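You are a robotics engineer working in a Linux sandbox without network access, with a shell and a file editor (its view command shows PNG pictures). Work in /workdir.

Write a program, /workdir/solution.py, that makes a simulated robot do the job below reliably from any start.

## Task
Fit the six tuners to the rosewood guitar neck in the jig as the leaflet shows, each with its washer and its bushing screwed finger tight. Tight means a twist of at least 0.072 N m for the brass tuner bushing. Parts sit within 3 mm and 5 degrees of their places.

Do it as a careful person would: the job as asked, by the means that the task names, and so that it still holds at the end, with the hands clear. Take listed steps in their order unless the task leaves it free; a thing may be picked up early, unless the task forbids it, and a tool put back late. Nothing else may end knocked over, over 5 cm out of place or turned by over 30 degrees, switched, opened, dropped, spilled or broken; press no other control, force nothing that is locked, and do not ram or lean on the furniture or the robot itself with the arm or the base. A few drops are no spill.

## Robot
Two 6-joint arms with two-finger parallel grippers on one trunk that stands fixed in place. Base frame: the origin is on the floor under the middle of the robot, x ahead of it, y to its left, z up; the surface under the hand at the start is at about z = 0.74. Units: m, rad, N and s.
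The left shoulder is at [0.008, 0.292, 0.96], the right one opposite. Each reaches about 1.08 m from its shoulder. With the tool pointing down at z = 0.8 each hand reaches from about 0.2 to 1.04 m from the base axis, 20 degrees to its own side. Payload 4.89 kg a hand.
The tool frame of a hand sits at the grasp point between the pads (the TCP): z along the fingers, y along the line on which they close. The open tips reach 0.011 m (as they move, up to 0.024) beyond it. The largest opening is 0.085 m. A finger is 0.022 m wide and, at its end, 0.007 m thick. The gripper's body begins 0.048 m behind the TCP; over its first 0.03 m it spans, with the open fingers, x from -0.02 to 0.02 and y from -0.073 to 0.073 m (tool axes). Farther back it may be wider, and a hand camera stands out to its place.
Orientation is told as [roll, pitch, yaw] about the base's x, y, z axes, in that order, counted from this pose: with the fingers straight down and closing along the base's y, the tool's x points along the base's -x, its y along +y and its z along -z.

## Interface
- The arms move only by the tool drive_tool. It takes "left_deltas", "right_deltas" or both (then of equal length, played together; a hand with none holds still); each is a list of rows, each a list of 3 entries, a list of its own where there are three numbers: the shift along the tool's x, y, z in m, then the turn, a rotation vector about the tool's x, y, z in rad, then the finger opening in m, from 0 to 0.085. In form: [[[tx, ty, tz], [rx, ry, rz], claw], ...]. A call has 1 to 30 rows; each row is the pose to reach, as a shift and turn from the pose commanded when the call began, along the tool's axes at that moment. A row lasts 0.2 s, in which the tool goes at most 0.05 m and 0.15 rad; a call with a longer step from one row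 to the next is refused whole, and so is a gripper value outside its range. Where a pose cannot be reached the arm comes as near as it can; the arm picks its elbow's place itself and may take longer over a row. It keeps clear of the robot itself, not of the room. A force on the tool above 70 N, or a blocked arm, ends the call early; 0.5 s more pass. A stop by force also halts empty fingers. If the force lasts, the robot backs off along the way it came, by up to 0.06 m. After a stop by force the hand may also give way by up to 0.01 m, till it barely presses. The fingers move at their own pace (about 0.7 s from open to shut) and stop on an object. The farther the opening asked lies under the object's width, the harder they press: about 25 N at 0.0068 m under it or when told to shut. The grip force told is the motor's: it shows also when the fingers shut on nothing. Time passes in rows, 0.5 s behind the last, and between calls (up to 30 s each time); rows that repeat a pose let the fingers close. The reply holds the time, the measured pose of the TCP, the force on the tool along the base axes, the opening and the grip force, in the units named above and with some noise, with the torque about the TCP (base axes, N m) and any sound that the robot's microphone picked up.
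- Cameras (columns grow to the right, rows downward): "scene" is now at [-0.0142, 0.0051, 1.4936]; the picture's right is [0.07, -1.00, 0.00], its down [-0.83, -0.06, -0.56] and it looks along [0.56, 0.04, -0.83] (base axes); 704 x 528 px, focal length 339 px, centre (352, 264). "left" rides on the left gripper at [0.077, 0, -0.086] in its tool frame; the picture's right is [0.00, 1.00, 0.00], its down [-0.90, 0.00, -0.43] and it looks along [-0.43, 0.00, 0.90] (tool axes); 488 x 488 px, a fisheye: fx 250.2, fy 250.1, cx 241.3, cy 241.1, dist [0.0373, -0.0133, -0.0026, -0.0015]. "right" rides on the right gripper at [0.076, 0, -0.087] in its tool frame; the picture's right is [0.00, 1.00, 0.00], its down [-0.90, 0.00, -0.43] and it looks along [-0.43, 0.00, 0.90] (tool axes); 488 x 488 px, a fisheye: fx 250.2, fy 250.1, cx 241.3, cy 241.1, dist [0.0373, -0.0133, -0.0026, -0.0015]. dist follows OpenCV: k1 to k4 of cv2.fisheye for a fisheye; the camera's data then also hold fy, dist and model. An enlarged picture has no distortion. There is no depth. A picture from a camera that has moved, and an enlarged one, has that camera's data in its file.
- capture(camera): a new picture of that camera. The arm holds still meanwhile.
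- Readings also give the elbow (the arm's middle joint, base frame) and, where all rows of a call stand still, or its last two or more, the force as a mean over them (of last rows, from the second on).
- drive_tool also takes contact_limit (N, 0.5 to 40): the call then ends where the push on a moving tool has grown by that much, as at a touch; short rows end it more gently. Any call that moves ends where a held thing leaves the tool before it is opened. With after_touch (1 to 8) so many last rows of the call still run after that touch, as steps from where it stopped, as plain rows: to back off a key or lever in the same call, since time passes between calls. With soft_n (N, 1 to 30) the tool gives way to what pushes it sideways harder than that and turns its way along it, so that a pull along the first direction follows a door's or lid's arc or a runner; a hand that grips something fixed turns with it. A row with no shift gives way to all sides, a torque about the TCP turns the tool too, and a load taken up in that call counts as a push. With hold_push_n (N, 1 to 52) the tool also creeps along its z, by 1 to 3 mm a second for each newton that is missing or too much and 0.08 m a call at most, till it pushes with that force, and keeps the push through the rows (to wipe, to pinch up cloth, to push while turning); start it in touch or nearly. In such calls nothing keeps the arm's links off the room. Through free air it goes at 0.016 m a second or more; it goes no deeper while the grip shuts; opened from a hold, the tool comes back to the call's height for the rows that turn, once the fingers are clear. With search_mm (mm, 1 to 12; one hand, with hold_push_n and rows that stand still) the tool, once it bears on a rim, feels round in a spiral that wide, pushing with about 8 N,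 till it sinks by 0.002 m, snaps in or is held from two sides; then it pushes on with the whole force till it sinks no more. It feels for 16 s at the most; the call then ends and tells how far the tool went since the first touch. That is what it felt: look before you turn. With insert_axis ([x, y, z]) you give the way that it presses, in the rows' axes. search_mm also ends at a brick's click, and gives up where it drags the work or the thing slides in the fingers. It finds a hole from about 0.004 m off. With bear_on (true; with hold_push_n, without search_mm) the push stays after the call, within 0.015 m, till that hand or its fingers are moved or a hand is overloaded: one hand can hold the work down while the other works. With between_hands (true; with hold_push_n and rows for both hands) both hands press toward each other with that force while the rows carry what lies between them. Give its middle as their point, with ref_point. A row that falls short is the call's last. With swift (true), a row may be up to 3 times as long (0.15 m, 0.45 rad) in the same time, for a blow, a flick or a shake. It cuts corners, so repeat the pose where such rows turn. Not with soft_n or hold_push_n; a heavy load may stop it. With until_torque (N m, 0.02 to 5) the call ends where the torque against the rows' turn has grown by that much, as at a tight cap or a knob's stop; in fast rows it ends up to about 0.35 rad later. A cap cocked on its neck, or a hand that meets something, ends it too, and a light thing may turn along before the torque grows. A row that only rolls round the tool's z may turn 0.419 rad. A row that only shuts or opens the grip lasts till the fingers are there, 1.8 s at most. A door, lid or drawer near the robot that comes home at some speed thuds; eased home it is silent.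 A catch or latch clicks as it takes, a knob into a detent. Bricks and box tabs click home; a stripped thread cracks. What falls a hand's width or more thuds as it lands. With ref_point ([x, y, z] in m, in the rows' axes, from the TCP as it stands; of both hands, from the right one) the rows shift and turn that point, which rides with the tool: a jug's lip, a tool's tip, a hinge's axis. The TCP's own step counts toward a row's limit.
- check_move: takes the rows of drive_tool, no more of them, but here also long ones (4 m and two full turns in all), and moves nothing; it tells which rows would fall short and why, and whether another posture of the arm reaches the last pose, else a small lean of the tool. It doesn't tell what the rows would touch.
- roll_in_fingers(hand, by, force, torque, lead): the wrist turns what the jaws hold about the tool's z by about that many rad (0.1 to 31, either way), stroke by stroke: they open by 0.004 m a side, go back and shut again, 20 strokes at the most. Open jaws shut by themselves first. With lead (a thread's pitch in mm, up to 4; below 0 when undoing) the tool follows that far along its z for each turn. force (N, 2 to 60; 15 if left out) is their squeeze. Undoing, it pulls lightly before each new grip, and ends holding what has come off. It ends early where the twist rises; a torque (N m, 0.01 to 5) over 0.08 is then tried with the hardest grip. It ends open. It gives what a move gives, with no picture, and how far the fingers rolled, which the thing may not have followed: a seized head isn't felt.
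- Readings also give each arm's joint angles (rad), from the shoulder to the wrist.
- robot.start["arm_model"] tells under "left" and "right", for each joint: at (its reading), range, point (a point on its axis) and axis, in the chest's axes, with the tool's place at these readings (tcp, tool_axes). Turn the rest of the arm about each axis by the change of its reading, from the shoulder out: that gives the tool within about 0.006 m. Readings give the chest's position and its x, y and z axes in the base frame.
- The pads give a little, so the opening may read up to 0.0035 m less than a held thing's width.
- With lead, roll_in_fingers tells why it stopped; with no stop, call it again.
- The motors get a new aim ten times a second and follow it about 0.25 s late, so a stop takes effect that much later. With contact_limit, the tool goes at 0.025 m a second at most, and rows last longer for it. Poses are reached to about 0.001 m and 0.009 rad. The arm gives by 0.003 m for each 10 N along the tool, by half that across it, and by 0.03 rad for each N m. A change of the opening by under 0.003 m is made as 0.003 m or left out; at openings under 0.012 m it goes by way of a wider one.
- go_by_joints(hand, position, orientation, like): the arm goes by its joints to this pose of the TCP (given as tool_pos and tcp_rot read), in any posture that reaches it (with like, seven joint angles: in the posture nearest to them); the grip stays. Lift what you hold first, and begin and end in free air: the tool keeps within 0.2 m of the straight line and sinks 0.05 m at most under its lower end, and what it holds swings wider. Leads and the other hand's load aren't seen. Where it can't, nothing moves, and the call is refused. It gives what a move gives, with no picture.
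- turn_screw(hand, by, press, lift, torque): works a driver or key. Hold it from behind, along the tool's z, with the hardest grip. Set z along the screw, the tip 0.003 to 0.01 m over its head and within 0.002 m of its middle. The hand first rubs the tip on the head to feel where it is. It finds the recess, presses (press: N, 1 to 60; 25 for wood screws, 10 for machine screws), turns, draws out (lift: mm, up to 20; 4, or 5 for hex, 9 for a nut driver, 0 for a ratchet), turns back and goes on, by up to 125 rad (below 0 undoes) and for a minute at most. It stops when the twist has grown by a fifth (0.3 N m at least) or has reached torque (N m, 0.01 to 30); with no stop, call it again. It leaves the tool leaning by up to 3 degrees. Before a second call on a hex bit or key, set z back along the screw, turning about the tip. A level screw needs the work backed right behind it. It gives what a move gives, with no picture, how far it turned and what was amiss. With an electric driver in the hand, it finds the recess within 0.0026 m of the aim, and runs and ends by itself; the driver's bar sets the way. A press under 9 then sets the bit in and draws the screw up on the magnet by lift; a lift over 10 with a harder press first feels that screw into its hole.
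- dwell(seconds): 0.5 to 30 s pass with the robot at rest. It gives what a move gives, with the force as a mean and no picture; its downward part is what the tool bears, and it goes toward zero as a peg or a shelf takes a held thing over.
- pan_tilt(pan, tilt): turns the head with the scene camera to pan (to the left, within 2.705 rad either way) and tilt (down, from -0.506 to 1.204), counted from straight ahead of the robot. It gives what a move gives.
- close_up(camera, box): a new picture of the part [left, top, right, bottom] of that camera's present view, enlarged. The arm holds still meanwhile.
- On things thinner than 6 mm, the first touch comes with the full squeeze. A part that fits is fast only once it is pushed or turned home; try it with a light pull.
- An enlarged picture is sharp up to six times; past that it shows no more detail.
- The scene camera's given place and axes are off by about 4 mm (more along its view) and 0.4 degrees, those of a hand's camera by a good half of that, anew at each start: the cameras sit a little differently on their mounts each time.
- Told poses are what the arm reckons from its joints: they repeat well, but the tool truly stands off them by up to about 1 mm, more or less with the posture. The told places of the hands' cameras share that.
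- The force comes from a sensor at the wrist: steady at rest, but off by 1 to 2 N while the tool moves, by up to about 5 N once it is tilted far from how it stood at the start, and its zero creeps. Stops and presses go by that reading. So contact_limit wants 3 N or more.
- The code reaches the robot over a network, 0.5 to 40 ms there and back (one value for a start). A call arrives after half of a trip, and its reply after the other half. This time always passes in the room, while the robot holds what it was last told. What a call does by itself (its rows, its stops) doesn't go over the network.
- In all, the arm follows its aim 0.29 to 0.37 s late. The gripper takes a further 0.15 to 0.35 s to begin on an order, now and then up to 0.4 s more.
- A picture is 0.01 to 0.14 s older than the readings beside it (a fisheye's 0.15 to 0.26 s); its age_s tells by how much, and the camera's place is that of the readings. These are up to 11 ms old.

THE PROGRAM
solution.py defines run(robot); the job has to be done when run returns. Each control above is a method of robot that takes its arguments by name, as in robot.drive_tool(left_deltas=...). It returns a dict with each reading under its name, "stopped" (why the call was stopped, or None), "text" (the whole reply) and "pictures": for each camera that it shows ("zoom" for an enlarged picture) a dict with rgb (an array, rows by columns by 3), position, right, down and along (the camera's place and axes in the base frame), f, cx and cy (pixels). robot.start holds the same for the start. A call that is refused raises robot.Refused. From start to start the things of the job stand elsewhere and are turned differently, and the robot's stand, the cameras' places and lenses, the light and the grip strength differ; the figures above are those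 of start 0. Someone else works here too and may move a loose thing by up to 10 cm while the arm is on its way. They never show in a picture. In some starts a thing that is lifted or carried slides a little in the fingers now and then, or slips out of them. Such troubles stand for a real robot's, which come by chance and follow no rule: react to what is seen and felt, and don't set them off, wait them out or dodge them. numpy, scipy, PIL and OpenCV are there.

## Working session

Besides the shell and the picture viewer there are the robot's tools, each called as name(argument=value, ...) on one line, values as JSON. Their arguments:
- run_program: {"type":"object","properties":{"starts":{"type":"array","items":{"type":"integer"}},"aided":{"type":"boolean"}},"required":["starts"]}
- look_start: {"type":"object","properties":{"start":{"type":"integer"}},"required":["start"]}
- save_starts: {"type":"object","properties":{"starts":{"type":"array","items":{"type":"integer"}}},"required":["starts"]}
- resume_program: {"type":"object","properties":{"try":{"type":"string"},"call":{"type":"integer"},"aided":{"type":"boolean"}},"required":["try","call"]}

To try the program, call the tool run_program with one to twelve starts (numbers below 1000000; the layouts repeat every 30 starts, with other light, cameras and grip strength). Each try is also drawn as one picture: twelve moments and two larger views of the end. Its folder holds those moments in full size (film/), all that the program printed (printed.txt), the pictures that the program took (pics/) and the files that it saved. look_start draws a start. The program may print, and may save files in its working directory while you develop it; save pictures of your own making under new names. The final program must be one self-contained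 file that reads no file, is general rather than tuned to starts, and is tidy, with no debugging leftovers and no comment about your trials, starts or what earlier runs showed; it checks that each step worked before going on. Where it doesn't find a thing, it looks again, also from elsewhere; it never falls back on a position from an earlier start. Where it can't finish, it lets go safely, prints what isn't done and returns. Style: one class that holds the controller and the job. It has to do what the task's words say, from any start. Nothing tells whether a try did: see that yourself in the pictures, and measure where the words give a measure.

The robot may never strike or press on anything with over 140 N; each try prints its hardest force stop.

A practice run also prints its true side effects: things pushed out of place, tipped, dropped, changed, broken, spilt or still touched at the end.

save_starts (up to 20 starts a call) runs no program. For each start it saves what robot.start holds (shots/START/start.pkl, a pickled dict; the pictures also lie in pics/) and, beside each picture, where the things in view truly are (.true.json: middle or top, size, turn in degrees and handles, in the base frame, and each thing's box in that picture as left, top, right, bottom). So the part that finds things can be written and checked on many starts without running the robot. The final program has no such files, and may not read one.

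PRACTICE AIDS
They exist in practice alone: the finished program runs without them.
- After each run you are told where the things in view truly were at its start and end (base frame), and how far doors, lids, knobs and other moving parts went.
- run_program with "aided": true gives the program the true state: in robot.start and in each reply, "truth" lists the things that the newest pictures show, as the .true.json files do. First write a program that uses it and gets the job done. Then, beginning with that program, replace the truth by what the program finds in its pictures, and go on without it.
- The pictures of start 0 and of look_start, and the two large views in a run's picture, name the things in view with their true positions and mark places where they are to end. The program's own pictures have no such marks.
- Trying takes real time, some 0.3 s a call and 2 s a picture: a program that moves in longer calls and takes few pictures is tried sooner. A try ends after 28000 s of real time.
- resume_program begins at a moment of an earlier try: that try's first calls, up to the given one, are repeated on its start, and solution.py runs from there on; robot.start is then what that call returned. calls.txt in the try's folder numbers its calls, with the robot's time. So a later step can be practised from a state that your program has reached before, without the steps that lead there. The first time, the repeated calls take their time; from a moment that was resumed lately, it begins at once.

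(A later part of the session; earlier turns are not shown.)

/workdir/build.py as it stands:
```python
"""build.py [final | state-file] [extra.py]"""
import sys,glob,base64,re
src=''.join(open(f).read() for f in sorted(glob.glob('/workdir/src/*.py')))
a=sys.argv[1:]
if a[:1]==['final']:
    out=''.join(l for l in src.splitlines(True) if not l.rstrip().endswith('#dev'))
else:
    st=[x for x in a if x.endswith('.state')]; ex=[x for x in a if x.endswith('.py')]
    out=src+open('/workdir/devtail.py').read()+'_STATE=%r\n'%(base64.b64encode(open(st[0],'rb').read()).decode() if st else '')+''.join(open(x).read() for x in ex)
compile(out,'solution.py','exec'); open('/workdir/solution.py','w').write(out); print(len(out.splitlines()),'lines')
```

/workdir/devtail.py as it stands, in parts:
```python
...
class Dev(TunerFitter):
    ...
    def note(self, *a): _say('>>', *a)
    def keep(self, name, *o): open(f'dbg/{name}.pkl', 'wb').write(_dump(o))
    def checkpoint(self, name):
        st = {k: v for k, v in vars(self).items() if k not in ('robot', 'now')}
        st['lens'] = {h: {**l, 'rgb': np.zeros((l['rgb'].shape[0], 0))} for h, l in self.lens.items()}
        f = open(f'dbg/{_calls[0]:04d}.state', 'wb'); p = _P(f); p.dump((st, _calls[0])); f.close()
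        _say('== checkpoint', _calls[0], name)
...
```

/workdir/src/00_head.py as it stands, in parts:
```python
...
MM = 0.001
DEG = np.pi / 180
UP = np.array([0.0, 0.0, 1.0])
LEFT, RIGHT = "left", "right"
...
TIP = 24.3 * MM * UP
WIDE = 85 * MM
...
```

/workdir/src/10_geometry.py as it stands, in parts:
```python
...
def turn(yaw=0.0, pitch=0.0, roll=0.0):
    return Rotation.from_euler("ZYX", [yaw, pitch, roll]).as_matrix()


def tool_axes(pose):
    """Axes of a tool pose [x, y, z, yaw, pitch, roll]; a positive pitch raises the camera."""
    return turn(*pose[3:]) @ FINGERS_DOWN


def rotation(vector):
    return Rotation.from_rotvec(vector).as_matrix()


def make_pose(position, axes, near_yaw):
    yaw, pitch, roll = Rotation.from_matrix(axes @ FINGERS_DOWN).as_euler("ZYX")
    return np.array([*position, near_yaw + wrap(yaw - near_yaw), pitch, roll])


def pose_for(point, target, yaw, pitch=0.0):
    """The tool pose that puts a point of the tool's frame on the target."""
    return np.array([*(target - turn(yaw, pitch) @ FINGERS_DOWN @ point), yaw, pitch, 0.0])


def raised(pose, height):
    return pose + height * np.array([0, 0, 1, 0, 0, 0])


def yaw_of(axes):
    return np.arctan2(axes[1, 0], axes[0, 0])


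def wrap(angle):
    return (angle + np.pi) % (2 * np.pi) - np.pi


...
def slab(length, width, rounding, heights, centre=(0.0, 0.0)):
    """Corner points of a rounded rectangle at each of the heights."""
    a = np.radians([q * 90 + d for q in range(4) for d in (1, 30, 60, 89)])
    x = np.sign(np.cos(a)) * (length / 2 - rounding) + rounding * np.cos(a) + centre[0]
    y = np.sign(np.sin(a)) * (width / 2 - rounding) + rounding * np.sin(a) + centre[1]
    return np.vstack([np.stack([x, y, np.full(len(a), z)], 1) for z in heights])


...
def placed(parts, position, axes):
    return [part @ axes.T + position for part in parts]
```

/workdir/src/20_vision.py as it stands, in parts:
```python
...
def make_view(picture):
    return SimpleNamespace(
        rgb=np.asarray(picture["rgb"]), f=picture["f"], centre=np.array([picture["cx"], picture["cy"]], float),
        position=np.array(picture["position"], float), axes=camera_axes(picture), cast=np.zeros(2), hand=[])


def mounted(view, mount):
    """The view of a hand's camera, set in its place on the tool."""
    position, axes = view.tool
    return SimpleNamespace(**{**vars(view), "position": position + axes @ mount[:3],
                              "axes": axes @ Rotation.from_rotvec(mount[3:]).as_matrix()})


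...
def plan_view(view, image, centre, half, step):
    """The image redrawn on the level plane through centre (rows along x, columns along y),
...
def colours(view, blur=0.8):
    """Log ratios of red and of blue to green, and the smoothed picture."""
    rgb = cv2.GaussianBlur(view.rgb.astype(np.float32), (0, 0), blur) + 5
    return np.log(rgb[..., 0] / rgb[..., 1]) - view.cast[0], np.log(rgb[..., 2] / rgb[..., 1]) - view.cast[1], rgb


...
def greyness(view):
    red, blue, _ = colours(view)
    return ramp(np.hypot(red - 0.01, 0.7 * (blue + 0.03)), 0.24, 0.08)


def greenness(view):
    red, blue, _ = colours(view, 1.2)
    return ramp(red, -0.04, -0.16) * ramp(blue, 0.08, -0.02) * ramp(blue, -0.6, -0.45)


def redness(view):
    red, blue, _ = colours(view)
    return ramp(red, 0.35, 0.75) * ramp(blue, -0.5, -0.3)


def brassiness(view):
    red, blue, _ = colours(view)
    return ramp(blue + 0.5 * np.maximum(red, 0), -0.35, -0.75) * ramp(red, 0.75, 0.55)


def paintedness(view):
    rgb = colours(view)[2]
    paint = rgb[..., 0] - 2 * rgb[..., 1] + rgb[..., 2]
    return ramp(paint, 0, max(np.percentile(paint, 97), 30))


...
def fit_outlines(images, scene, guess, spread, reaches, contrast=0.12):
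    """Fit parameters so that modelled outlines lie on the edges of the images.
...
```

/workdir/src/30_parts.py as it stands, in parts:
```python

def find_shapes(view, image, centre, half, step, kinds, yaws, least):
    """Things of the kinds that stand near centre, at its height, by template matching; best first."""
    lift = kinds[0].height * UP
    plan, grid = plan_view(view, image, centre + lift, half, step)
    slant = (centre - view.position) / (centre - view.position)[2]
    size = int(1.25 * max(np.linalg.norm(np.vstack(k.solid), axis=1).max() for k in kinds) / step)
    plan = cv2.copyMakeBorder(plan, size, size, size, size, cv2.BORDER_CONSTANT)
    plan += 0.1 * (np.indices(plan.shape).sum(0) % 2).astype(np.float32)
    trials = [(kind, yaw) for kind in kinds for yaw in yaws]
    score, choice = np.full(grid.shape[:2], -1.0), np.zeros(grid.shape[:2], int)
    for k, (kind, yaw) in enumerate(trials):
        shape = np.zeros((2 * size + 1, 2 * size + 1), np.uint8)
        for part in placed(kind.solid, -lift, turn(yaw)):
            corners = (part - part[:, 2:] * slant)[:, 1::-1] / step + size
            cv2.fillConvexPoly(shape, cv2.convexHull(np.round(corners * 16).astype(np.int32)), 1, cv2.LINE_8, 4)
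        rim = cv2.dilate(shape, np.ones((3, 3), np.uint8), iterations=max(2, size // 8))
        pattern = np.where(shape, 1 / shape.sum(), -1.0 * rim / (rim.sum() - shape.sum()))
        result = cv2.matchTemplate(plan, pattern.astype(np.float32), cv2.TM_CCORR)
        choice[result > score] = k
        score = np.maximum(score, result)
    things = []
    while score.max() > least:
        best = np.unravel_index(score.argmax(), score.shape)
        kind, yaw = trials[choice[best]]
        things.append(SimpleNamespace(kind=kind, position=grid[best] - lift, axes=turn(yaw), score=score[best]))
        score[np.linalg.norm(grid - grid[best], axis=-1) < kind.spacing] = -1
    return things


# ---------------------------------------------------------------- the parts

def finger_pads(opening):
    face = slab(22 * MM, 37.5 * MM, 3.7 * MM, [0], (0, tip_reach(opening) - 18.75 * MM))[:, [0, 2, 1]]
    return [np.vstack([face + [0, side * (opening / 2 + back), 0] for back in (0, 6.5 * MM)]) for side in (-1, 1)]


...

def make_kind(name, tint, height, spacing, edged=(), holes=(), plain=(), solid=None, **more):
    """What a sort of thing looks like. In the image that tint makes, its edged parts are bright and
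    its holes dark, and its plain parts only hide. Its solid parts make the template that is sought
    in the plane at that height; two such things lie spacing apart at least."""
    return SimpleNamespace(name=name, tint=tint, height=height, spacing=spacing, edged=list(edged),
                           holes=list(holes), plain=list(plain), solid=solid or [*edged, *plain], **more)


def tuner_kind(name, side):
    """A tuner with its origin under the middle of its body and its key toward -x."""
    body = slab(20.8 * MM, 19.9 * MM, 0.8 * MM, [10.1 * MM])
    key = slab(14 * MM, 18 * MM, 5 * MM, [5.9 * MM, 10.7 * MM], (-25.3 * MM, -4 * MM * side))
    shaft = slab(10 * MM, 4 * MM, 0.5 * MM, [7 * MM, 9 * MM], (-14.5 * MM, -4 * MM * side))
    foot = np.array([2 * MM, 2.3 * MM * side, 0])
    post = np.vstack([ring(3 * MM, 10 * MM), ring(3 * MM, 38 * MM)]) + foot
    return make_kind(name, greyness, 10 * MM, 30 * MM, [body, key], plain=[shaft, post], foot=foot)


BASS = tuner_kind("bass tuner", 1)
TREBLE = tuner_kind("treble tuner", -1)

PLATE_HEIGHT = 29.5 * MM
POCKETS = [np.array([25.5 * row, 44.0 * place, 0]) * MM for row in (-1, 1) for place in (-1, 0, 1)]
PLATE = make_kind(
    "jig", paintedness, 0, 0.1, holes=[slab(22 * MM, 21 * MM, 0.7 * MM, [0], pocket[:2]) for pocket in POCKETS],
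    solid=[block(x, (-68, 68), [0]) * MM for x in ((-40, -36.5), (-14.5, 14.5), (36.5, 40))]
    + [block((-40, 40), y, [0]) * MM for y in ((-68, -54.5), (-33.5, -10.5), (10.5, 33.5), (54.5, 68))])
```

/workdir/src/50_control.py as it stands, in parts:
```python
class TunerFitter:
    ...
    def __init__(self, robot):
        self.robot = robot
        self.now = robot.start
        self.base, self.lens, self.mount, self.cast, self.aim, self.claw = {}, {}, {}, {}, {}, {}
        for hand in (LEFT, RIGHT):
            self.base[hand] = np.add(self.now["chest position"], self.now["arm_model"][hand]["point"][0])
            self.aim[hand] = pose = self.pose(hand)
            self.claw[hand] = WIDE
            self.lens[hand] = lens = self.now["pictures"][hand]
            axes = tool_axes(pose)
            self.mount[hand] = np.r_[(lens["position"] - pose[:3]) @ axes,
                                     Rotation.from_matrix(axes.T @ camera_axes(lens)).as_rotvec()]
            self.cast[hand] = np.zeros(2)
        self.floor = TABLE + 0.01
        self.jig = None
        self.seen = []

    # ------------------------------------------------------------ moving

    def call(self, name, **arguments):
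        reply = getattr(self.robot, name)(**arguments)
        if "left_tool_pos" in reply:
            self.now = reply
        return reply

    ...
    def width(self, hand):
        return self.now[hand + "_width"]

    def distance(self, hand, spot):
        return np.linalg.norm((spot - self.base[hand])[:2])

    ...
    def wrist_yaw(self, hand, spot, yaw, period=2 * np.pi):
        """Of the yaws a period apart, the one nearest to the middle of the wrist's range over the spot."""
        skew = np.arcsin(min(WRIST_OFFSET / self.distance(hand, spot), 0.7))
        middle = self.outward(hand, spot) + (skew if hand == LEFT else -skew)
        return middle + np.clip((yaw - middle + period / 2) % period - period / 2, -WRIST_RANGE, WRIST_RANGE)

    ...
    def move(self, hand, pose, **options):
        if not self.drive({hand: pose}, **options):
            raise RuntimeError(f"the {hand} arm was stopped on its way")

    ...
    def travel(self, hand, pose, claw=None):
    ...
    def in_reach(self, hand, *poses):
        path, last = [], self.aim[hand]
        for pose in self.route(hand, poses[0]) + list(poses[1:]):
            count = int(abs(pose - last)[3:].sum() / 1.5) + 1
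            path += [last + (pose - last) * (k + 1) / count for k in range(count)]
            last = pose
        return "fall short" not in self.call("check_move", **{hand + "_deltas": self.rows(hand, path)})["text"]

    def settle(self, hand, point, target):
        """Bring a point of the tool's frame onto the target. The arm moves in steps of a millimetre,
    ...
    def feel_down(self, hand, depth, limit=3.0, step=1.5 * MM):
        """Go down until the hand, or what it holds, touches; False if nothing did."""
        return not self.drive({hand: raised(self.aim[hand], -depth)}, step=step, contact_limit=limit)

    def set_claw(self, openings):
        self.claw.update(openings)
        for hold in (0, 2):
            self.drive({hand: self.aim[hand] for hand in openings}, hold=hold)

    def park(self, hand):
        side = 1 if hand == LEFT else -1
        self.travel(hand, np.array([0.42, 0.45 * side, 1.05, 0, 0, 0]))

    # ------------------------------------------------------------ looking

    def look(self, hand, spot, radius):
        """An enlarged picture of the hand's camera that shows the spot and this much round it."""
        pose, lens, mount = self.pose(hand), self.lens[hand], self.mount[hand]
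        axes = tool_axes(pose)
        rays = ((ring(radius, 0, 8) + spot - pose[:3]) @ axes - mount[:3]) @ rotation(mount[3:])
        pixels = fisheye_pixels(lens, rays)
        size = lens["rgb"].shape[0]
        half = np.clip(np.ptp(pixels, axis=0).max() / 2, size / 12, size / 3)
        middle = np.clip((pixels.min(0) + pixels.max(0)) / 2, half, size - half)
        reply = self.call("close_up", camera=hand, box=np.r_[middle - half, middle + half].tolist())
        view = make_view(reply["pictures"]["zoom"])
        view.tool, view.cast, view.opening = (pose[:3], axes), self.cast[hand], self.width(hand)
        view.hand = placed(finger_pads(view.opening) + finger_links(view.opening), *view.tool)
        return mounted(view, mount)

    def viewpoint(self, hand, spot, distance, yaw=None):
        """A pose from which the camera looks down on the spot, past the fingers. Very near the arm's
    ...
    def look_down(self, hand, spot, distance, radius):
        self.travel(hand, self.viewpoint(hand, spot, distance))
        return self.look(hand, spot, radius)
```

View /workdir/v/a.png

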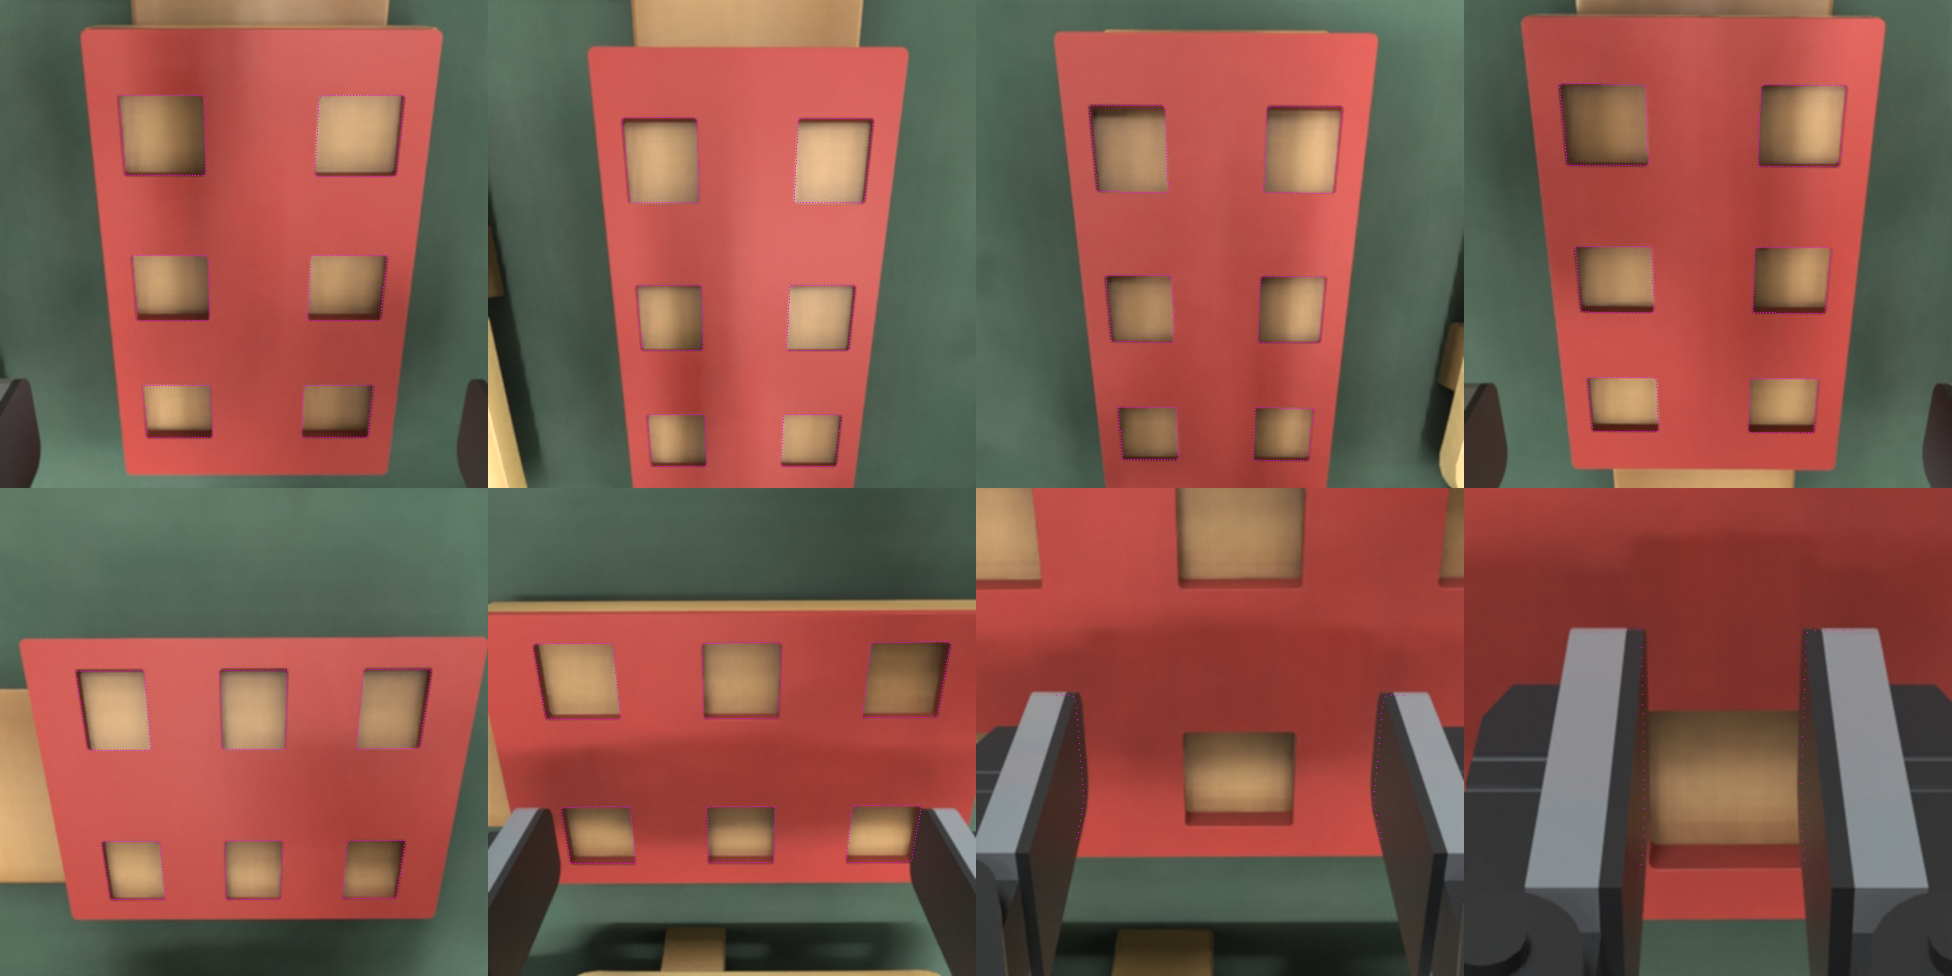

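```bash
cd /workdir && python3 - <<'E'
s=open('src/20_vision.py').read()
s=s.replace(' - view.cast[0]','').replace(' - view.cast[1]','').replace('cast=np.zeros(2), ','')
open('src/20_vision.py','w').write(s)
s=open('src/50_control.py').read()
s=s.replace('self.mount, self.cast, self.aim, self.claw = {}, {}, {}, {}, {}, {}','self.mount, self.aim, self.claw = {}, {}, {}, {}, {}').replace("            self.cast[hand] = np.zeros(2)\n","").replace('view.tool, view.cast, view.opening = (pose[:3], axes), self.cast[hand], self.width(hand)','view.tool, view.opening = (pose[:3], axes), self.width(hand)')
s=s.replace('''    def park(self, hand):
        side = 1 if hand == LEFT else -1
        self.travel(hand, np.array([0.42, 0.45 * side, 1.05, 0, 0, 0]))
''','''    def park(self, hand):
        rest = np.array([0.42, 0.45 if hand == LEFT else -0.45, 1.05, 0, 0, 0])
        if np.linalg.norm(self.aim[hand] - rest) > 0.02:
            self.travel(hand, rest)

    def make_room(self, hand):
        self.park(RIGHT if hand == LEFT else LEFT)
''')
s=s.replace('''        self.travel(hand, self.viewpoint(hand, spot, distance))
''','''        self.make_room(hand)
        self.travel(hand, self.viewpoint(hand, spot, distance))
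''')
s=s.replace("        self.seen = []\n","        self.seen = []\n        self.done = []\n")
open('src/50_control.py','w').write(s)
s=open('src/30_parts.py').read()
s=s.replace('''def find_shapes(view, image, centre, half, step, kinds, yaws, least):
    """Things of the kinds that stand near centre, at its height, by template matching; best first."""
    lift = kinds[0].height * UP
    plan, grid = plan_view(view, image, centre + lift, half, step)
''','''def find_shapes(view, kinds, centre, half, least):
    """Things of the kinds that stand near centre, at its height, by template matching; best first."""
    lift, step = kinds[0].height * UP, kinds[0].grain
    plan, grid = plan_view(view, kinds[0].tint(view), centre + lift, half, step)
''').replace("for kind in kinds for yaw in yaws]","for kind in kinds for yaw in kind.yaws]").replace("    plan += 0.1 * (np.indices(plan.shape).sum(0) % 2).astype(np.float32)\n","")
s=s.replace('''def make_kind(name, tint, height, spacing, edged=(), holes=(), plain=(), solid=None, **more):
    """What a sort of thing looks like. In the image that tint makes, its edged parts are bright and
    its holes dark, and its plain parts only hide. Its solid parts make the template that is sought
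    in the plane at that height; two such things lie spacing apart at least."""
    return SimpleNamespace(name=name, tint=tint, height=height, spacing=spacing, edged=list(edged),
                           holes=list(holes), plain=list(plain), solid=solid or [*edged, *plain], **more)
''','''def make_kind(name, tint, edged=(), holes=(), plain=(), solid=None, **search):
    """What a sort of thing looks like. In the image that tint makes, its edged parts are bright, its
    holes are dark and its plain parts only hide. Its solid parts make the template, which is sought
    at the given yaws and grain in the plane at its height; two such things lie spacing apart."""
    return SimpleNamespace(name=name, tint=tint, edged=list(edged), holes=list(holes), plain=list(plain),
                           solid=solid or [*edged, *plain], **search)
''')
s=s.replace('''    return make_kind(name, greyness, 10 * MM, 30 * MM, [body, key], plain=[shaft, post], foot=foot)
''','''    return make_kind(name, greyness, [body, key], plain=[shaft, post], foot=foot,
                     height=10 * MM, spacing=26 * MM, grain=MM, yaws=np.arange(0, 360, 8) * DEG)
''')
s=s.replace('''"jig", paintedness, 0, 0.1, holes=[slab(22 * MM, 21 * MM, 0.7 * MM, [0], pocket[:2]) for pocket in POCKETS],''','''"jig", paintedness, holes=[slab(21.8 * MM, 20.9 * MM, 0.7 * MM, [0], pocket[:2]) for pocket in POCKETS],
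    height=0, spacing=0.1, grain=2 * MM, yaws=np.arange(-30, 31, 2) * DEG,''')
s=s.replace("PLATE_HEIGHT = 29.5 * MM\n","PLATE_HEIGHT = 27.5 * MM\nPOCKET_DEPTH = 4 * MM\n")
s=s.replace('''# ---------------------------------------------------------------- the parts
''','''def refine(thing, views, spread, reaches, frame=np.eye(3)):
    """The thing fitted to its outlines in the views. spread is how far it may be shifted (mm) and turned
    (degrees) along the frame's axes; its score becomes the least share of outline found in a view."""
    kind = thing.kind
    groups = [(parts, sign) for parts, sign in ((kind.edged, 1), (kind.holes, -1)) if parts]

    def moved(x):
        return thing.position + frame @ x[:3], rotation(frame @ x[3:]) @ thing.axes

    def scene(x):
        pose = moved(x)
        return [(view, placed(parts, *pose), placed(kind.plain, *pose) + view.hand)
                for view in views for parts, _ in groups]

    images = [sign * tint for tint in map(kind.tint, views) for _, sign in groups]
    spread = np.maximum(spread, 1e-3) * np.repeat([MM, DEG], 3)
    x, shares = fit_outlines(images, scene, np.zeros(6), spread, np.array(reaches) * MM)
    return make_thing(kind, *moved(x), np.reshape(shares, (len(views), -1)).mean(1).min())


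def crossing(first, second):
    """Where a thing is that two views, each paired with its match, have found in an assumed plane."""
    lift = first[1].kind.height * UP
    across, sums = np.eye(3) * 1e-3, first[1].position * 1e-3
    for view, thing in (first, second):
        ray = thing.position + lift - view.position
        flat = np.eye(3) - np.outer(ray, ray) / (ray @ ray)
        across, sums = across + flat, sums + flat @ thing.position
    return np.linalg.solve(across, sums)


def make_thing(kind, position, axes, score=0.0):
    return SimpleNamespace(kind=kind, position=position, axes=axes, score=score)


def point_of(thing, point):
    return thing.position + thing.axes @ point


# ---------------------------------------------------------------- the parts
''')
s=s.replace("things.append(SimpleNamespace(kind=kind, position=grid[best] - lift, axes=turn(yaw), score=score[best]))","things.append(make_thing(kind, grid[best] - lift, turn(yaw), score[best]))")
open('src/30_parts.py','w').write(s)
s=open('src/20_vision.py').read()
a=s.index('def redness'); b=s.index('def brassiness'); s=s[:a]+s[b:]
open('src/20_vision.py','w').write(s)
E
cat > src/55_setup.py <<'E'

    # ------------------------------------------------------------ getting ready

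    def find_jig(self):
        """Find the jig's red plate with the head's camera, then with the left hand's."""
        middle = np.array([0.6, 0.0, self.floor + PLATE_HEIGHT])
        for pan, tilt in ((0, 1.0), (0.4, 0.9), (-0.4, 0.9), (0, 0.7)):
            for hand in (LEFT, RIGHT):
                self.park(hand)
            self.call("pan_tilt", pan=pan, tilt=tilt)
            view = make_view(self.call("capture", camera="scene")["pictures"]["scene"])
            for guess in find_shapes(view, [PLATE], middle, (0.4, 0.6), 0.3)[:2]:
                near = self.look_down(LEFT, guess.position, 0.28, 0.12)
                found = find_shapes(near, [PLATE], guess.position, 0.11, 0.5)
                if found:
                    self.jig = refine(found[0], [near], (5, 5, 3, 0, 0, 2), (4, 3, 2, 1))
                    return
        raise RuntimeError("the jig is nowhere to be seen")

    def on_mat(self, x, y):
        """The point of the mat at this offset from the jig's plate."""
        return point_of(self.jig, [x, y, 0]) * [1, 1, 0] + self.floor * UP

    def plate_views(self):
        views = []
        for turned, before, height in ((0, 65, 70), (90, 0, 70), (90, 65, 70), (-90, 0, 70), (0, 0, 50)):
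            point = np.array([before, 0, height]) * MM
            self.travel(LEFT, pose_for(point, self.jig.position, yaw_of(self.jig.axes) + turned * DEG), WIDE)
            views.append(self.look(LEFT, self.jig.position, 0.065))
        return views

    def finger_views(self, hand):
        spot = self.on_mat(-0.12, -0.1 if hand == LEFT else -0.3) + 0.08 * UP
        views = []
        self.make_room(hand)
        self.travel(hand, pose_for(TIP, spot, self.outward(hand, spot), 20 * DEG), 45 * MM)
        for opening in (45 * MM, 14 * MM):
            self.set_claw({hand: opening})
            views.append(self.look(hand, spot + 5 * MM * UP, opening / 2 + 14 * MM))
        return views

    def calibrate(self, hand):
        """Fit the camera's place on the hand to views of the fingers and, for the left one, of the jig."""
        plates = self.plate_views() if hand == LEFT else []
        fingers = self.finger_views(hand)
        self.keep("cal" + hand, plates, fingers, self.mount[hand], self.jig.position, self.jig.axes)  #dev

        def scene(x):
            return ([(mounted(view, x[:6]), placed(PLATE.holes, x[6:9], turn(x[9])), view.hand) for view in plates]
                    + [(mounted(view, x[:6]), placed(finger_pads(view.opening + x[10]), *view.tool), view.hand[2:])
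                       for view in fingers])

        images = [-paintedness(view) for view in plates] + [greyness(view) for view in fingers]
        guess = [*self.mount[hand], *self.jig.position, yaw_of(self.jig.axes), 0]
        spread = [3 * MM] * 3 + [0.3 * DEG] * 3 + [6 * MM] * 3 + [DEG, 0.5 * MM]
        x, shares = fit_outlines(images, scene, guess, spread, np.array([7, 5, 4, 3, 2, 1, 0.6, 0.4, 0.4]) * MM)
        self.mount[hand] = x[:6]
        if plates:
            self.jig = make_thing(PLATE, x[6:9], turn(x[9]))
            self.floor = x[8] - PLATE_HEIGHT
            self.note("jig", x[6:10])  #dev
            for spot in (self.jig.position, self.on_mat(-0.06, -0.02)):  #dev
                self.travel(LEFT, pose_for(TIP, spot + 0.005 * UP, 0.0), 0.014)  #dev
                self.feel_down(LEFT, 0.01, step=0.0007)  #dev
                self.call("dwell", seconds=0.5)  #dev
                self.note("touch", self.pose(LEFT)[2] - TIP[2], self.now["left_wrist_force"])  #dev
                self.lift(LEFT, 0.01)  #dev
E
cat > src/60_handling.py <<'E'

    # ------------------------------------------------------------ finding, taking and putting

    def hand_for(self, spot):
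        return LEFT if self.distance(LEFT, spot) < 0.82 or self.distance(LEFT, spot) < self.distance(RIGHT, spot) + 0.1 else RIGHT

    def candidates(self, kinds, tiles):
        """Loose things of the kinds: those seen before, then those that a look at each tile shows."""
        for tile in [None, *tiles]:
            if tile is not None:
                spot = self.on_mat(*tile)
                view = self.look_down(self.hand_for(spot), spot, 0.33, 0.15)
                family = FAMILIES[kinds[0].name]
                self.seen = [thing for thing in self.seen
                             if thing.kind not in family or abs(thing.position - spot).max() > 0.12]
                self.seen += [thing for thing in find_shapes(view, family, spot, 0.135, 0.6) if self.is_loose(thing)]
                self.note("seen", [(t.kind.name, t.position.round(3).tolist(), round(t.score, 2)) for t in self.seen])  #dev
            while True:
                wanted = [k for k, thing in enumerate(self.seen) if thing.kind in kinds]
                if not wanted:
                    break
                yield self.seen.pop(wanted[0])

    def is_loose(self, thing):
        x, y, _ = (thing.position - self.jig.position) @ self.jig.axes
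        return (abs(x) > 0.04 or abs(y) > 0.068) and all(
            np.linalg.norm(thing.position - other.position) > 8 * MM for other in self.seen)

    def match(self, view, kinds, spot, half):
        found = find_shapes(view, kinds, spot, half, 0.5)
        return min(found, key=lambda thing: np.linalg.norm(thing.position - spot) - 0.1 * thing.score, default=None)

    def find(self, kinds, tiles):
        """A loose thing of the kinds as seen from close above, with the hand that sees it and that view."""
        for guess in self.candidates(kinds, tiles):
            hand = self.hand_for(guess.position)
            view = self.look_down(hand, guess.position, 0.21, 0.05)
            thing = self.match(view, FAMILIES[guess.kind.name], guess.position, 0.04)
            if thing and thing.kind in kinds:
                return hand, refine(thing, [view], (2, 2, 0, 0, 0, 8), (2, 1.5, 1, 0.5)), view
        raise LookupError(f"no loose {kinds[0].name} is to be seen")

    def grasp_pose(self, hand, thing, grasp):
        """Where the tool stands for a grasp: the lowest edge of the fingertips is level with its point."""
        spot = point_of(thing, grasp.point)
        yaw = self.wrist_yaw(hand, spot, yaw_of(thing.axes) + grasp.turned)
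        return pose_for(TIP + [-np.sign(grasp.pitch) * grasp.corner, 0, 0], spot, yaw, grasp.pitch)

    def choose(self, hand, thing, grasps):
        for grasp in grasps:
            pose = self.grasp_pose(hand, thing, grasp)
            if self.in_reach(hand, raised(pose, grasp.hover), raised(pose, -0.012)):
                return grasp
        raise LookupError(f"the {thing.kind.name} is out of reach")

    def take(self, hand, thing, above, grasp):
        """Grip and lift a thing that was seen from above; returns its pose in the tool's frame."""
        self.travel(hand, raised(self.grasp_pose(hand, thing, grasp), grasp.hover), grasp.opening)
        view = self.look(hand, thing.position + thing.kind.height * UP, 0.04)
        again = self.match(view, [thing.kind], thing.position, 0.03)
        if again is None:
            raise LookupError(f"the {thing.kind.name} is no longer there")
        thing = make_thing(thing.kind, crossing((above, thing), (view, again)), thing.axes)
        thing = refine(thing, [above, view], (2, 2, 3, 0, 0, 5), (2, 1.5, 1, 0.5, 0.4))
        self.note("take", thing.kind.name, thing.position * 1000, yaw_of(thing.axes) / DEG, thing.score)  #dev
        if thing.score < 0.4:
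            raise LookupError(f"the {thing.kind.name} has moved")
        pose = self.grasp_pose(hand, thing, grasp)
        self.move(hand, raised(pose, grasp.hover))
        self.feel_down(hand, grasp.hover, step=4 * MM)
        if self.pose(hand)[2] > pose[2] + 2 * MM:
            raise LookupError(f"something is in the way of the {thing.kind.name}")
        pose = self.pose(hand)
        axes = tool_axes(pose)
        held = make_thing(thing.kind, (thing.position - pose[:3]) @ axes, axes.T @ thing.axes)
        held.position[1] -= point_of(held, grasp.point)[1]
        self.set_claw({hand: 0.0})
        self.check_grip(hand, grasp)
        self.lift(hand, grasp.hover, step=0.02, hold=2)
        self.check_grip(hand, grasp)
        return held

    def check_grip(self, hand, grasp):
        if not grasp.width - 3.5 * MM < self.width(hand) < grasp.width + 1.5 * MM:
            raise LookupError("the fingers do not hold the part")

    def in_hand(self, hand, held, radius):
        """The pose of a held thing in the tool's frame, as the camera sees it now."""
        pose = self.pose(hand)
        axes = tool_axes(pose)
        thing = make_thing(held.kind, pose[:3] + axes @ held.position, axes @ held.axes)
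        view = self.look(hand, point_of(thing, np.vstack(held.kind.edged).mean(0)), radius)
        thing = refine(thing, [view], (1.5, 0.5, 0.3, 0.3, 1, 3), (3, 2, 1, 0.5, 0.4), axes)
        return make_thing(held.kind, (thing.position - pose[:3]) @ axes, axes.T @ thing.axes, thing.score)

    def carrying_pose(self, held, position, axes, near_yaw):
        """The tool pose that gives a held thing this position and these axes."""
        tool = axes @ held.axes.T
        return make_pose(position - tool @ held.position, tool, near_yaw)

    def release(self, hand, opening, height):
        self.set_claw({hand: opening})
        self.lift(hand, height, step=0.02)

    def free_spot(self, near, room):
        """The point of the mat nearest to a wish that has this much bare mat all round it."""
        view = self.look_down(LEFT, near, 0.33, 0.16)
        bare, grid = plan_view(view, greenness(view), near, 0.15, 2 * MM)
        clear = cv2.distanceTransform(np.pad(bare > 0.5, 1).astype(np.uint8), cv2.DIST_L2, 5)[1:-1, 1:-1] * 2 * MM
        cramped = np.maximum(0, 0.33 - np.linalg.norm((grid - self.base[LEFT])[..., :2], axis=-1))
        cost = np.linalg.norm(grid - near, axis=-1) + 30 * np.maximum(0, room - clear) + 10 * cramped
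        return grid[np.unravel_index(cost.argmin(), cost.shape)]
E
cat > src/65_tuners.py <<'E'

    # ------------------------------------------------------------ the tuners

    def fit_tuner(self, place):
        pocket = POCKETS[place]
        kind, turned = (BASS, 0.0) if pocket[0] < 0 else (TREBLE, np.pi)
        hand, tuner, above = self.find([kind], TUNER_TILES)
        by_body = make_grasp([0, 0, 5.5 * MM], turned, 0, 26 * MM, 19.5 * MM, 40 * MM)
        outward = self.outward(hand, tuner.position) - yaw_of(tuner.axes)
        by_post = [make_grasp(kind.foot + 22 * MM * UP, outward + yaw * DEG, pitch * DEG, 20 * MM, 6 * MM, 30 * MM)
                   for pitch in (20, 32, 40) for yaw in (0, 25, -25)]
        grasp = self.choose(hand, tuner, [by_body] * (hand == LEFT) + by_post)
        if grasp is not by_body:
            spot = self.free_spot(self.on_mat(0, 0.13), 45 * MM)
            held = self.take(hand, tuner, above, grasp)
            self.put_down(hand, held, spot, grasp)
            return False
        held = self.take(hand, tuner, above, grasp)
        rim, axes = point_of(self.jig, pocket), self.jig.axes @ turn(turned)
        self.travel(LEFT, self.carrying_pose(held, rim + 12 * MM * UP, axes, 0.0))
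        self.check_grip(LEFT, grasp)
        held = self.in_hand(LEFT, held, 0.03)
        self.move(LEFT, self.carrying_pose(held, rim + 2 * MM * UP, axes, 0.0), hold=2)
        self.settle(LEFT, held.position, rim + 2 * MM * UP)
        self.feel_down(LEFT, POCKET_DEPTH + 4 * MM)
        pose = self.pose(LEFT)
        self.note("depth", (pose[:3] + tool_axes(pose) @ held.position - rim) * 1000)  #dev
        self.release(LEFT, grasp.opening, 45 * MM)
        view = self.look_down(LEFT, rim, 0.19, 0.04)
        seated = refine(make_thing(kind, rim - POCKET_DEPTH * UP, axes), [view], (2, 2, 0, 0, 0, 4), (3, 2, 1, 0.5))
        self.note("seated", (seated.position - rim) * 1000, wrap(yaw_of(seated.axes) - yaw_of(axes)) / DEG, seated.score)  #dev
        return True

    def put_down(self, hand, held, spot, grasp):
        """Stand a held thing on a spot, as it stood before."""
        pose = pose_for(held.position, spot, self.outward(hand, spot), grasp.pitch)
        self.travel(hand, raised(pose, 8 * MM))
        self.feel_down(hand, 12 * MM)
        self.release(hand, grasp.opening, grasp.hover)
        self.seen.insert(0, make_thing(held.kind, spot, np.eye(3)))
E
cat > src/85_job.py <<'E'

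    # ------------------------------------------------------------ the job

    def work(self):
        if not self.jig:
            self.find_jig()
            for hand in (LEFT, RIGHT):
                self.calibrate(hand)
        for name, step, count in (("tuner", self.fit_tuner, 6),):
            for place in range(count):
                while (name, place) not in self.done:
                    self.checkpoint((name, place))  #dev
                    if step(place):
                        self.done.append((name, place))
        self.park(LEFT)
        self.checkpoint("end")  #dev
E
cat >> src/30_parts.py <<'E'

FAMILIES = {kind.name: family for family in ([BASS, TREBLE],) for kind in family}
TUNER_TILES = [(-0.09, 0.15), (0.09, 0.17), (-0.09, 0.36), (0.11, 0.36), (-0.12, -0.07)]


def make_grasp(point, turned, pitch, opening, width, hover, corner=0.0):
    """How a thing is taken: the point of it for the fingertips, the tool's yaw against the thing's, its
    pitch, the opening before and after, the height from which it comes down, and how far the lower
    corner of leaning fingertips stands off the point."""
    return SimpleNamespace(point=np.array(point, float), turned=turned, pitch=pitch, opening=opening, width=width,
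                           hover=hover, corner=corner)
E
sed -i 's/if thing.kind not in family or/if not any(thing.kind is kind for kind in family) or/; s/if thing.kind in kinds\]/if thing.kind.name in [kind.name for kind in kinds]]/; s/if thing and thing.kind in kinds:/if thing and thing.kind.name in [kind.name for kind in kinds]:/' src/60_handling.py; python3 build.py
```

```text
867 lines
```

run_program(starts=[0,1])

```text
start 0: the program crashed; ended at 163 s after 117 calls; force stops 0; side effects: none; picture: runs/010_start0/film.png
truly, at the start (base frame, m): rosewood guitar neck middle [0.614, -0.071, 0.783], turned -90.0 degrees; bass side tuner middle [0.599, 0.339, 0.768], turned -39.0 degrees; tuner washer middle [0.394, -0.05, 0.758], turned -90.0 degrees; bass side tuner middle [0.4, 0.371, 0.768], turned -179.0 degrees; tuner washer middle [0.394, -0.094, 0.758], turned -90.0 degrees; bass side tuner middle [0.408, 0.252, 0.768], turned 21.0 degrees; tuner washer middle [0.394, -0.138, 0.758], turned -90.0 degrees; treble side tuner middle [0.346, 0.239, 0.768], turned -103.0 degrees; tuner washer middle [0.394, -0.182, 0.758], turned -90.0 degrees; treble side tuner middle [0.346, 0.345, 0.768], turned 105.0 degrees; tuner washer middle [0.394, -0.226, 0.758], turned -90.0 degrees; treble side tuner middle [0.347, 0.396, 0.768], turned -92.0 degrees; tuner washer middle [0.394, -0.27, 0.758], turned -90.0 degrees; brass tuner bushing middle [0.394, 0.18, 0.755], turned 171.0 degrees; brass tuner bushing middle [0.421, -0.08, 0.755], turned 1.0 degrees; brass tuner bushing middle [0.372, 0.068, 0.755], turned -153.0 degrees
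truly, at the end (base frame, m): rosewood guitar neck middle [0.614, -0.071, 0.783], turned -90.0 degrees; bass side tuner middle [0.528, 0.278, 0.768], turned -49.0 degrees; tuner washer middle [0.394, -0.05, 0.758], turned -90.0 degrees; bass side tuner middle [0.451, 0.151, 0.792], turned -90.0 degrees; tuner washer middle [0.394, -0.094, 0.758], turned -90.0 degrees; bass side tuner middle [0.451, 0.107, 0.792], turned -91.0 degrees; tuner washer middle [0.394, -0.138, 0.758], turned -90.0 degrees; treble side tuner middle [0.346, 0.239, 0.768], turned -103.0 degrees; tuner washer middle [0.394, -0.182, 0.758], turned -90.0 degrees; treble side tuner middle [0.346, 0.345, 0.768], turned 105.0 degrees; tuner washer middle [0.394, -0.226, 0.758], turned -90.0 degrees; treble side tuner middle [0.347, 0.396, 0.768], turned -92.0 degrees; tuner washer middle [0.394, -0.27, 0.758], turned -90.0 degrees; brass tuner bushing middle [0.394, 0.18, 0.755], turned 171.0 degrees; brass tuner bushing middle [0.421, -0.08, 0.755], turned 1.0 degrees; brass tuner bushing middle [0.372, 0.068, 0.755], turned -153.0 degrees
Traceback (most recent call last):
  File "solution.py", line 864, in run
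    try: _MAIN(job)
         ~~~~~^^^^^
  File "solution.py", line 866, in _MAIN
    def _MAIN(job): job.work()
                    ~~~~~~~~^^
  File "solution.py", line 795, in work
    if step(place):
       ~~~~^^^^^^^
  File "solution.py", line 760, in fit_tuner
    held = self.take(hand, tuner, above, grasp)
  File "solution.py", line 692, in take
    raise LookupError(f"the {thing.kind.name} is no longer there")
LookupError: the bass tuner is no longer there

start 1: the program crashed; ended at 443 s after 354 calls; force stops 0; side effects: none; picture: runs/010_start1/film.png
truly, at the start (base frame, m): rosewood guitar neck middle [0.514, -0.071, 0.783], turned -90.0 degrees; bass side tuner middle [0.418, 0.326, 0.768], turned 113.0 degrees; tuner washer middle [0.294, -0.05, 0.758], turned -90.0 degrees; bass side tuner middle [0.357, 0.279, 0.768], turned 32.0 degrees; tuner washer middle [0.294, -0.094, 0.758], turned -90.0 degrees; bass side tuner middle [0.281, 0.263, 0.768], turned -88.0 degrees; tuner washer middle [0.294, -0.138, 0.758], turned -90.0 degrees; treble side tuner middle [0.233, 0.393, 0.768], turned 92.0 degrees; tuner washer middle [0.294, -0.182, 0.758], turned -90.0 degrees; treble side tuner middle [0.252, 0.343, 0.768], turned 70.0 degrees; tuner washer middle [0.294, -0.226, 0.758], turned -90.0 degrees; treble side tuner middle [0.493, 0.375, 0.768], turned -178.0 degrees; tuner washer middle [0.294, -0.27, 0.758], turned -90.0 degrees; brass tuner bushing middle [0.251, 0.123, 0.755], turned -130.0 degrees; brass tuner bushing middle [0.274, 0.16, 0.755], turned -83.0 degrees; brass tuner bushing middle [0.258, 0.084, 0.755], turned -80.0 degrees
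truly, at the end (base frame, m): rosewood guitar neck middle [0.514, -0.071, 0.783], turned -90.0 degrees; bass side tuner middle [0.35, 0.152, 0.792], turned -90.0 degrees; tuner washer middle [0.294, -0.05, 0.758], turned -90.0 degrees; bass side tuner middle [0.351, 0.107, 0.792], turned -90.0 degrees; tuner washer middle [0.294, -0.094, 0.758], turned -90.0 degrees; bass side tuner middle [0.351, 0.195, 0.792], turned -90.0 degrees; tuner washer middle [0.294, -0.138, 0.758], turned -90.0 degrees; treble side tuner middle [0.383, 0.28, 0.768], turned 85.0 degrees; tuner washer middle [0.294, -0.182, 0.758], turned -90.0 degrees; treble side tuner middle [0.424, 0.108, 0.792], turned -89.0 degrees; tuner washer middle [0.294, -0.226, 0.758], turned -90.0 degrees; treble side tuner middle [0.493, 0.375, 0.768], turned -178.0 degrees; tuner washer middle [0.294, -0.27, 0.758], turned -90.0 degrees; brass tuner bushing middle [0.251, 0.123, 0.755], turned -130.0 degrees; brass tuner bushing middle [0.274, 0.16, 0.755], turned -84.0 degrees; brass tuner bushing middle [0.258, 0.084, 0.755], turned -80.0 degrees
Traceback (most recent call last):
  File "solution.py", line 864, in run
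    try: _MAIN(job)
         ~~~~~^^^^^
  File "solution.py", line 866, in _MAIN
    def _MAIN(job): job.work()
                    ~~~~~~~~^^
  File "solution.py", line 795, in work
    if step(place):
       ~~~~^^^^^^^
  File "solution.py", line 757, in fit_tuner
    held = self.take(hand, tuner, above, grasp)
  File "solution.py", line 709, in take
    self.lift(hand, grasp.hover, step=0.02, hold=2)
    ~~~~~~~~~^^^^^^^^^^^^^^^^^^^^^^^^^^^^^^^^^^^^^^
  File "solution.py", line 472, in lift
    self.move(hand, raised(self.aim[hand], height), **options)
    ~~~~~~~~~^^^^^^^^^^^^^^^^^^^^^^^^^^^^^^^^^^^^^^^^^^^^^^^^^
  File "solution.py", line 469, in move
    raise RuntimeError(f"the {hand} arm was stopped on its way")
RuntimeError: the left arm was stopped on its way
```

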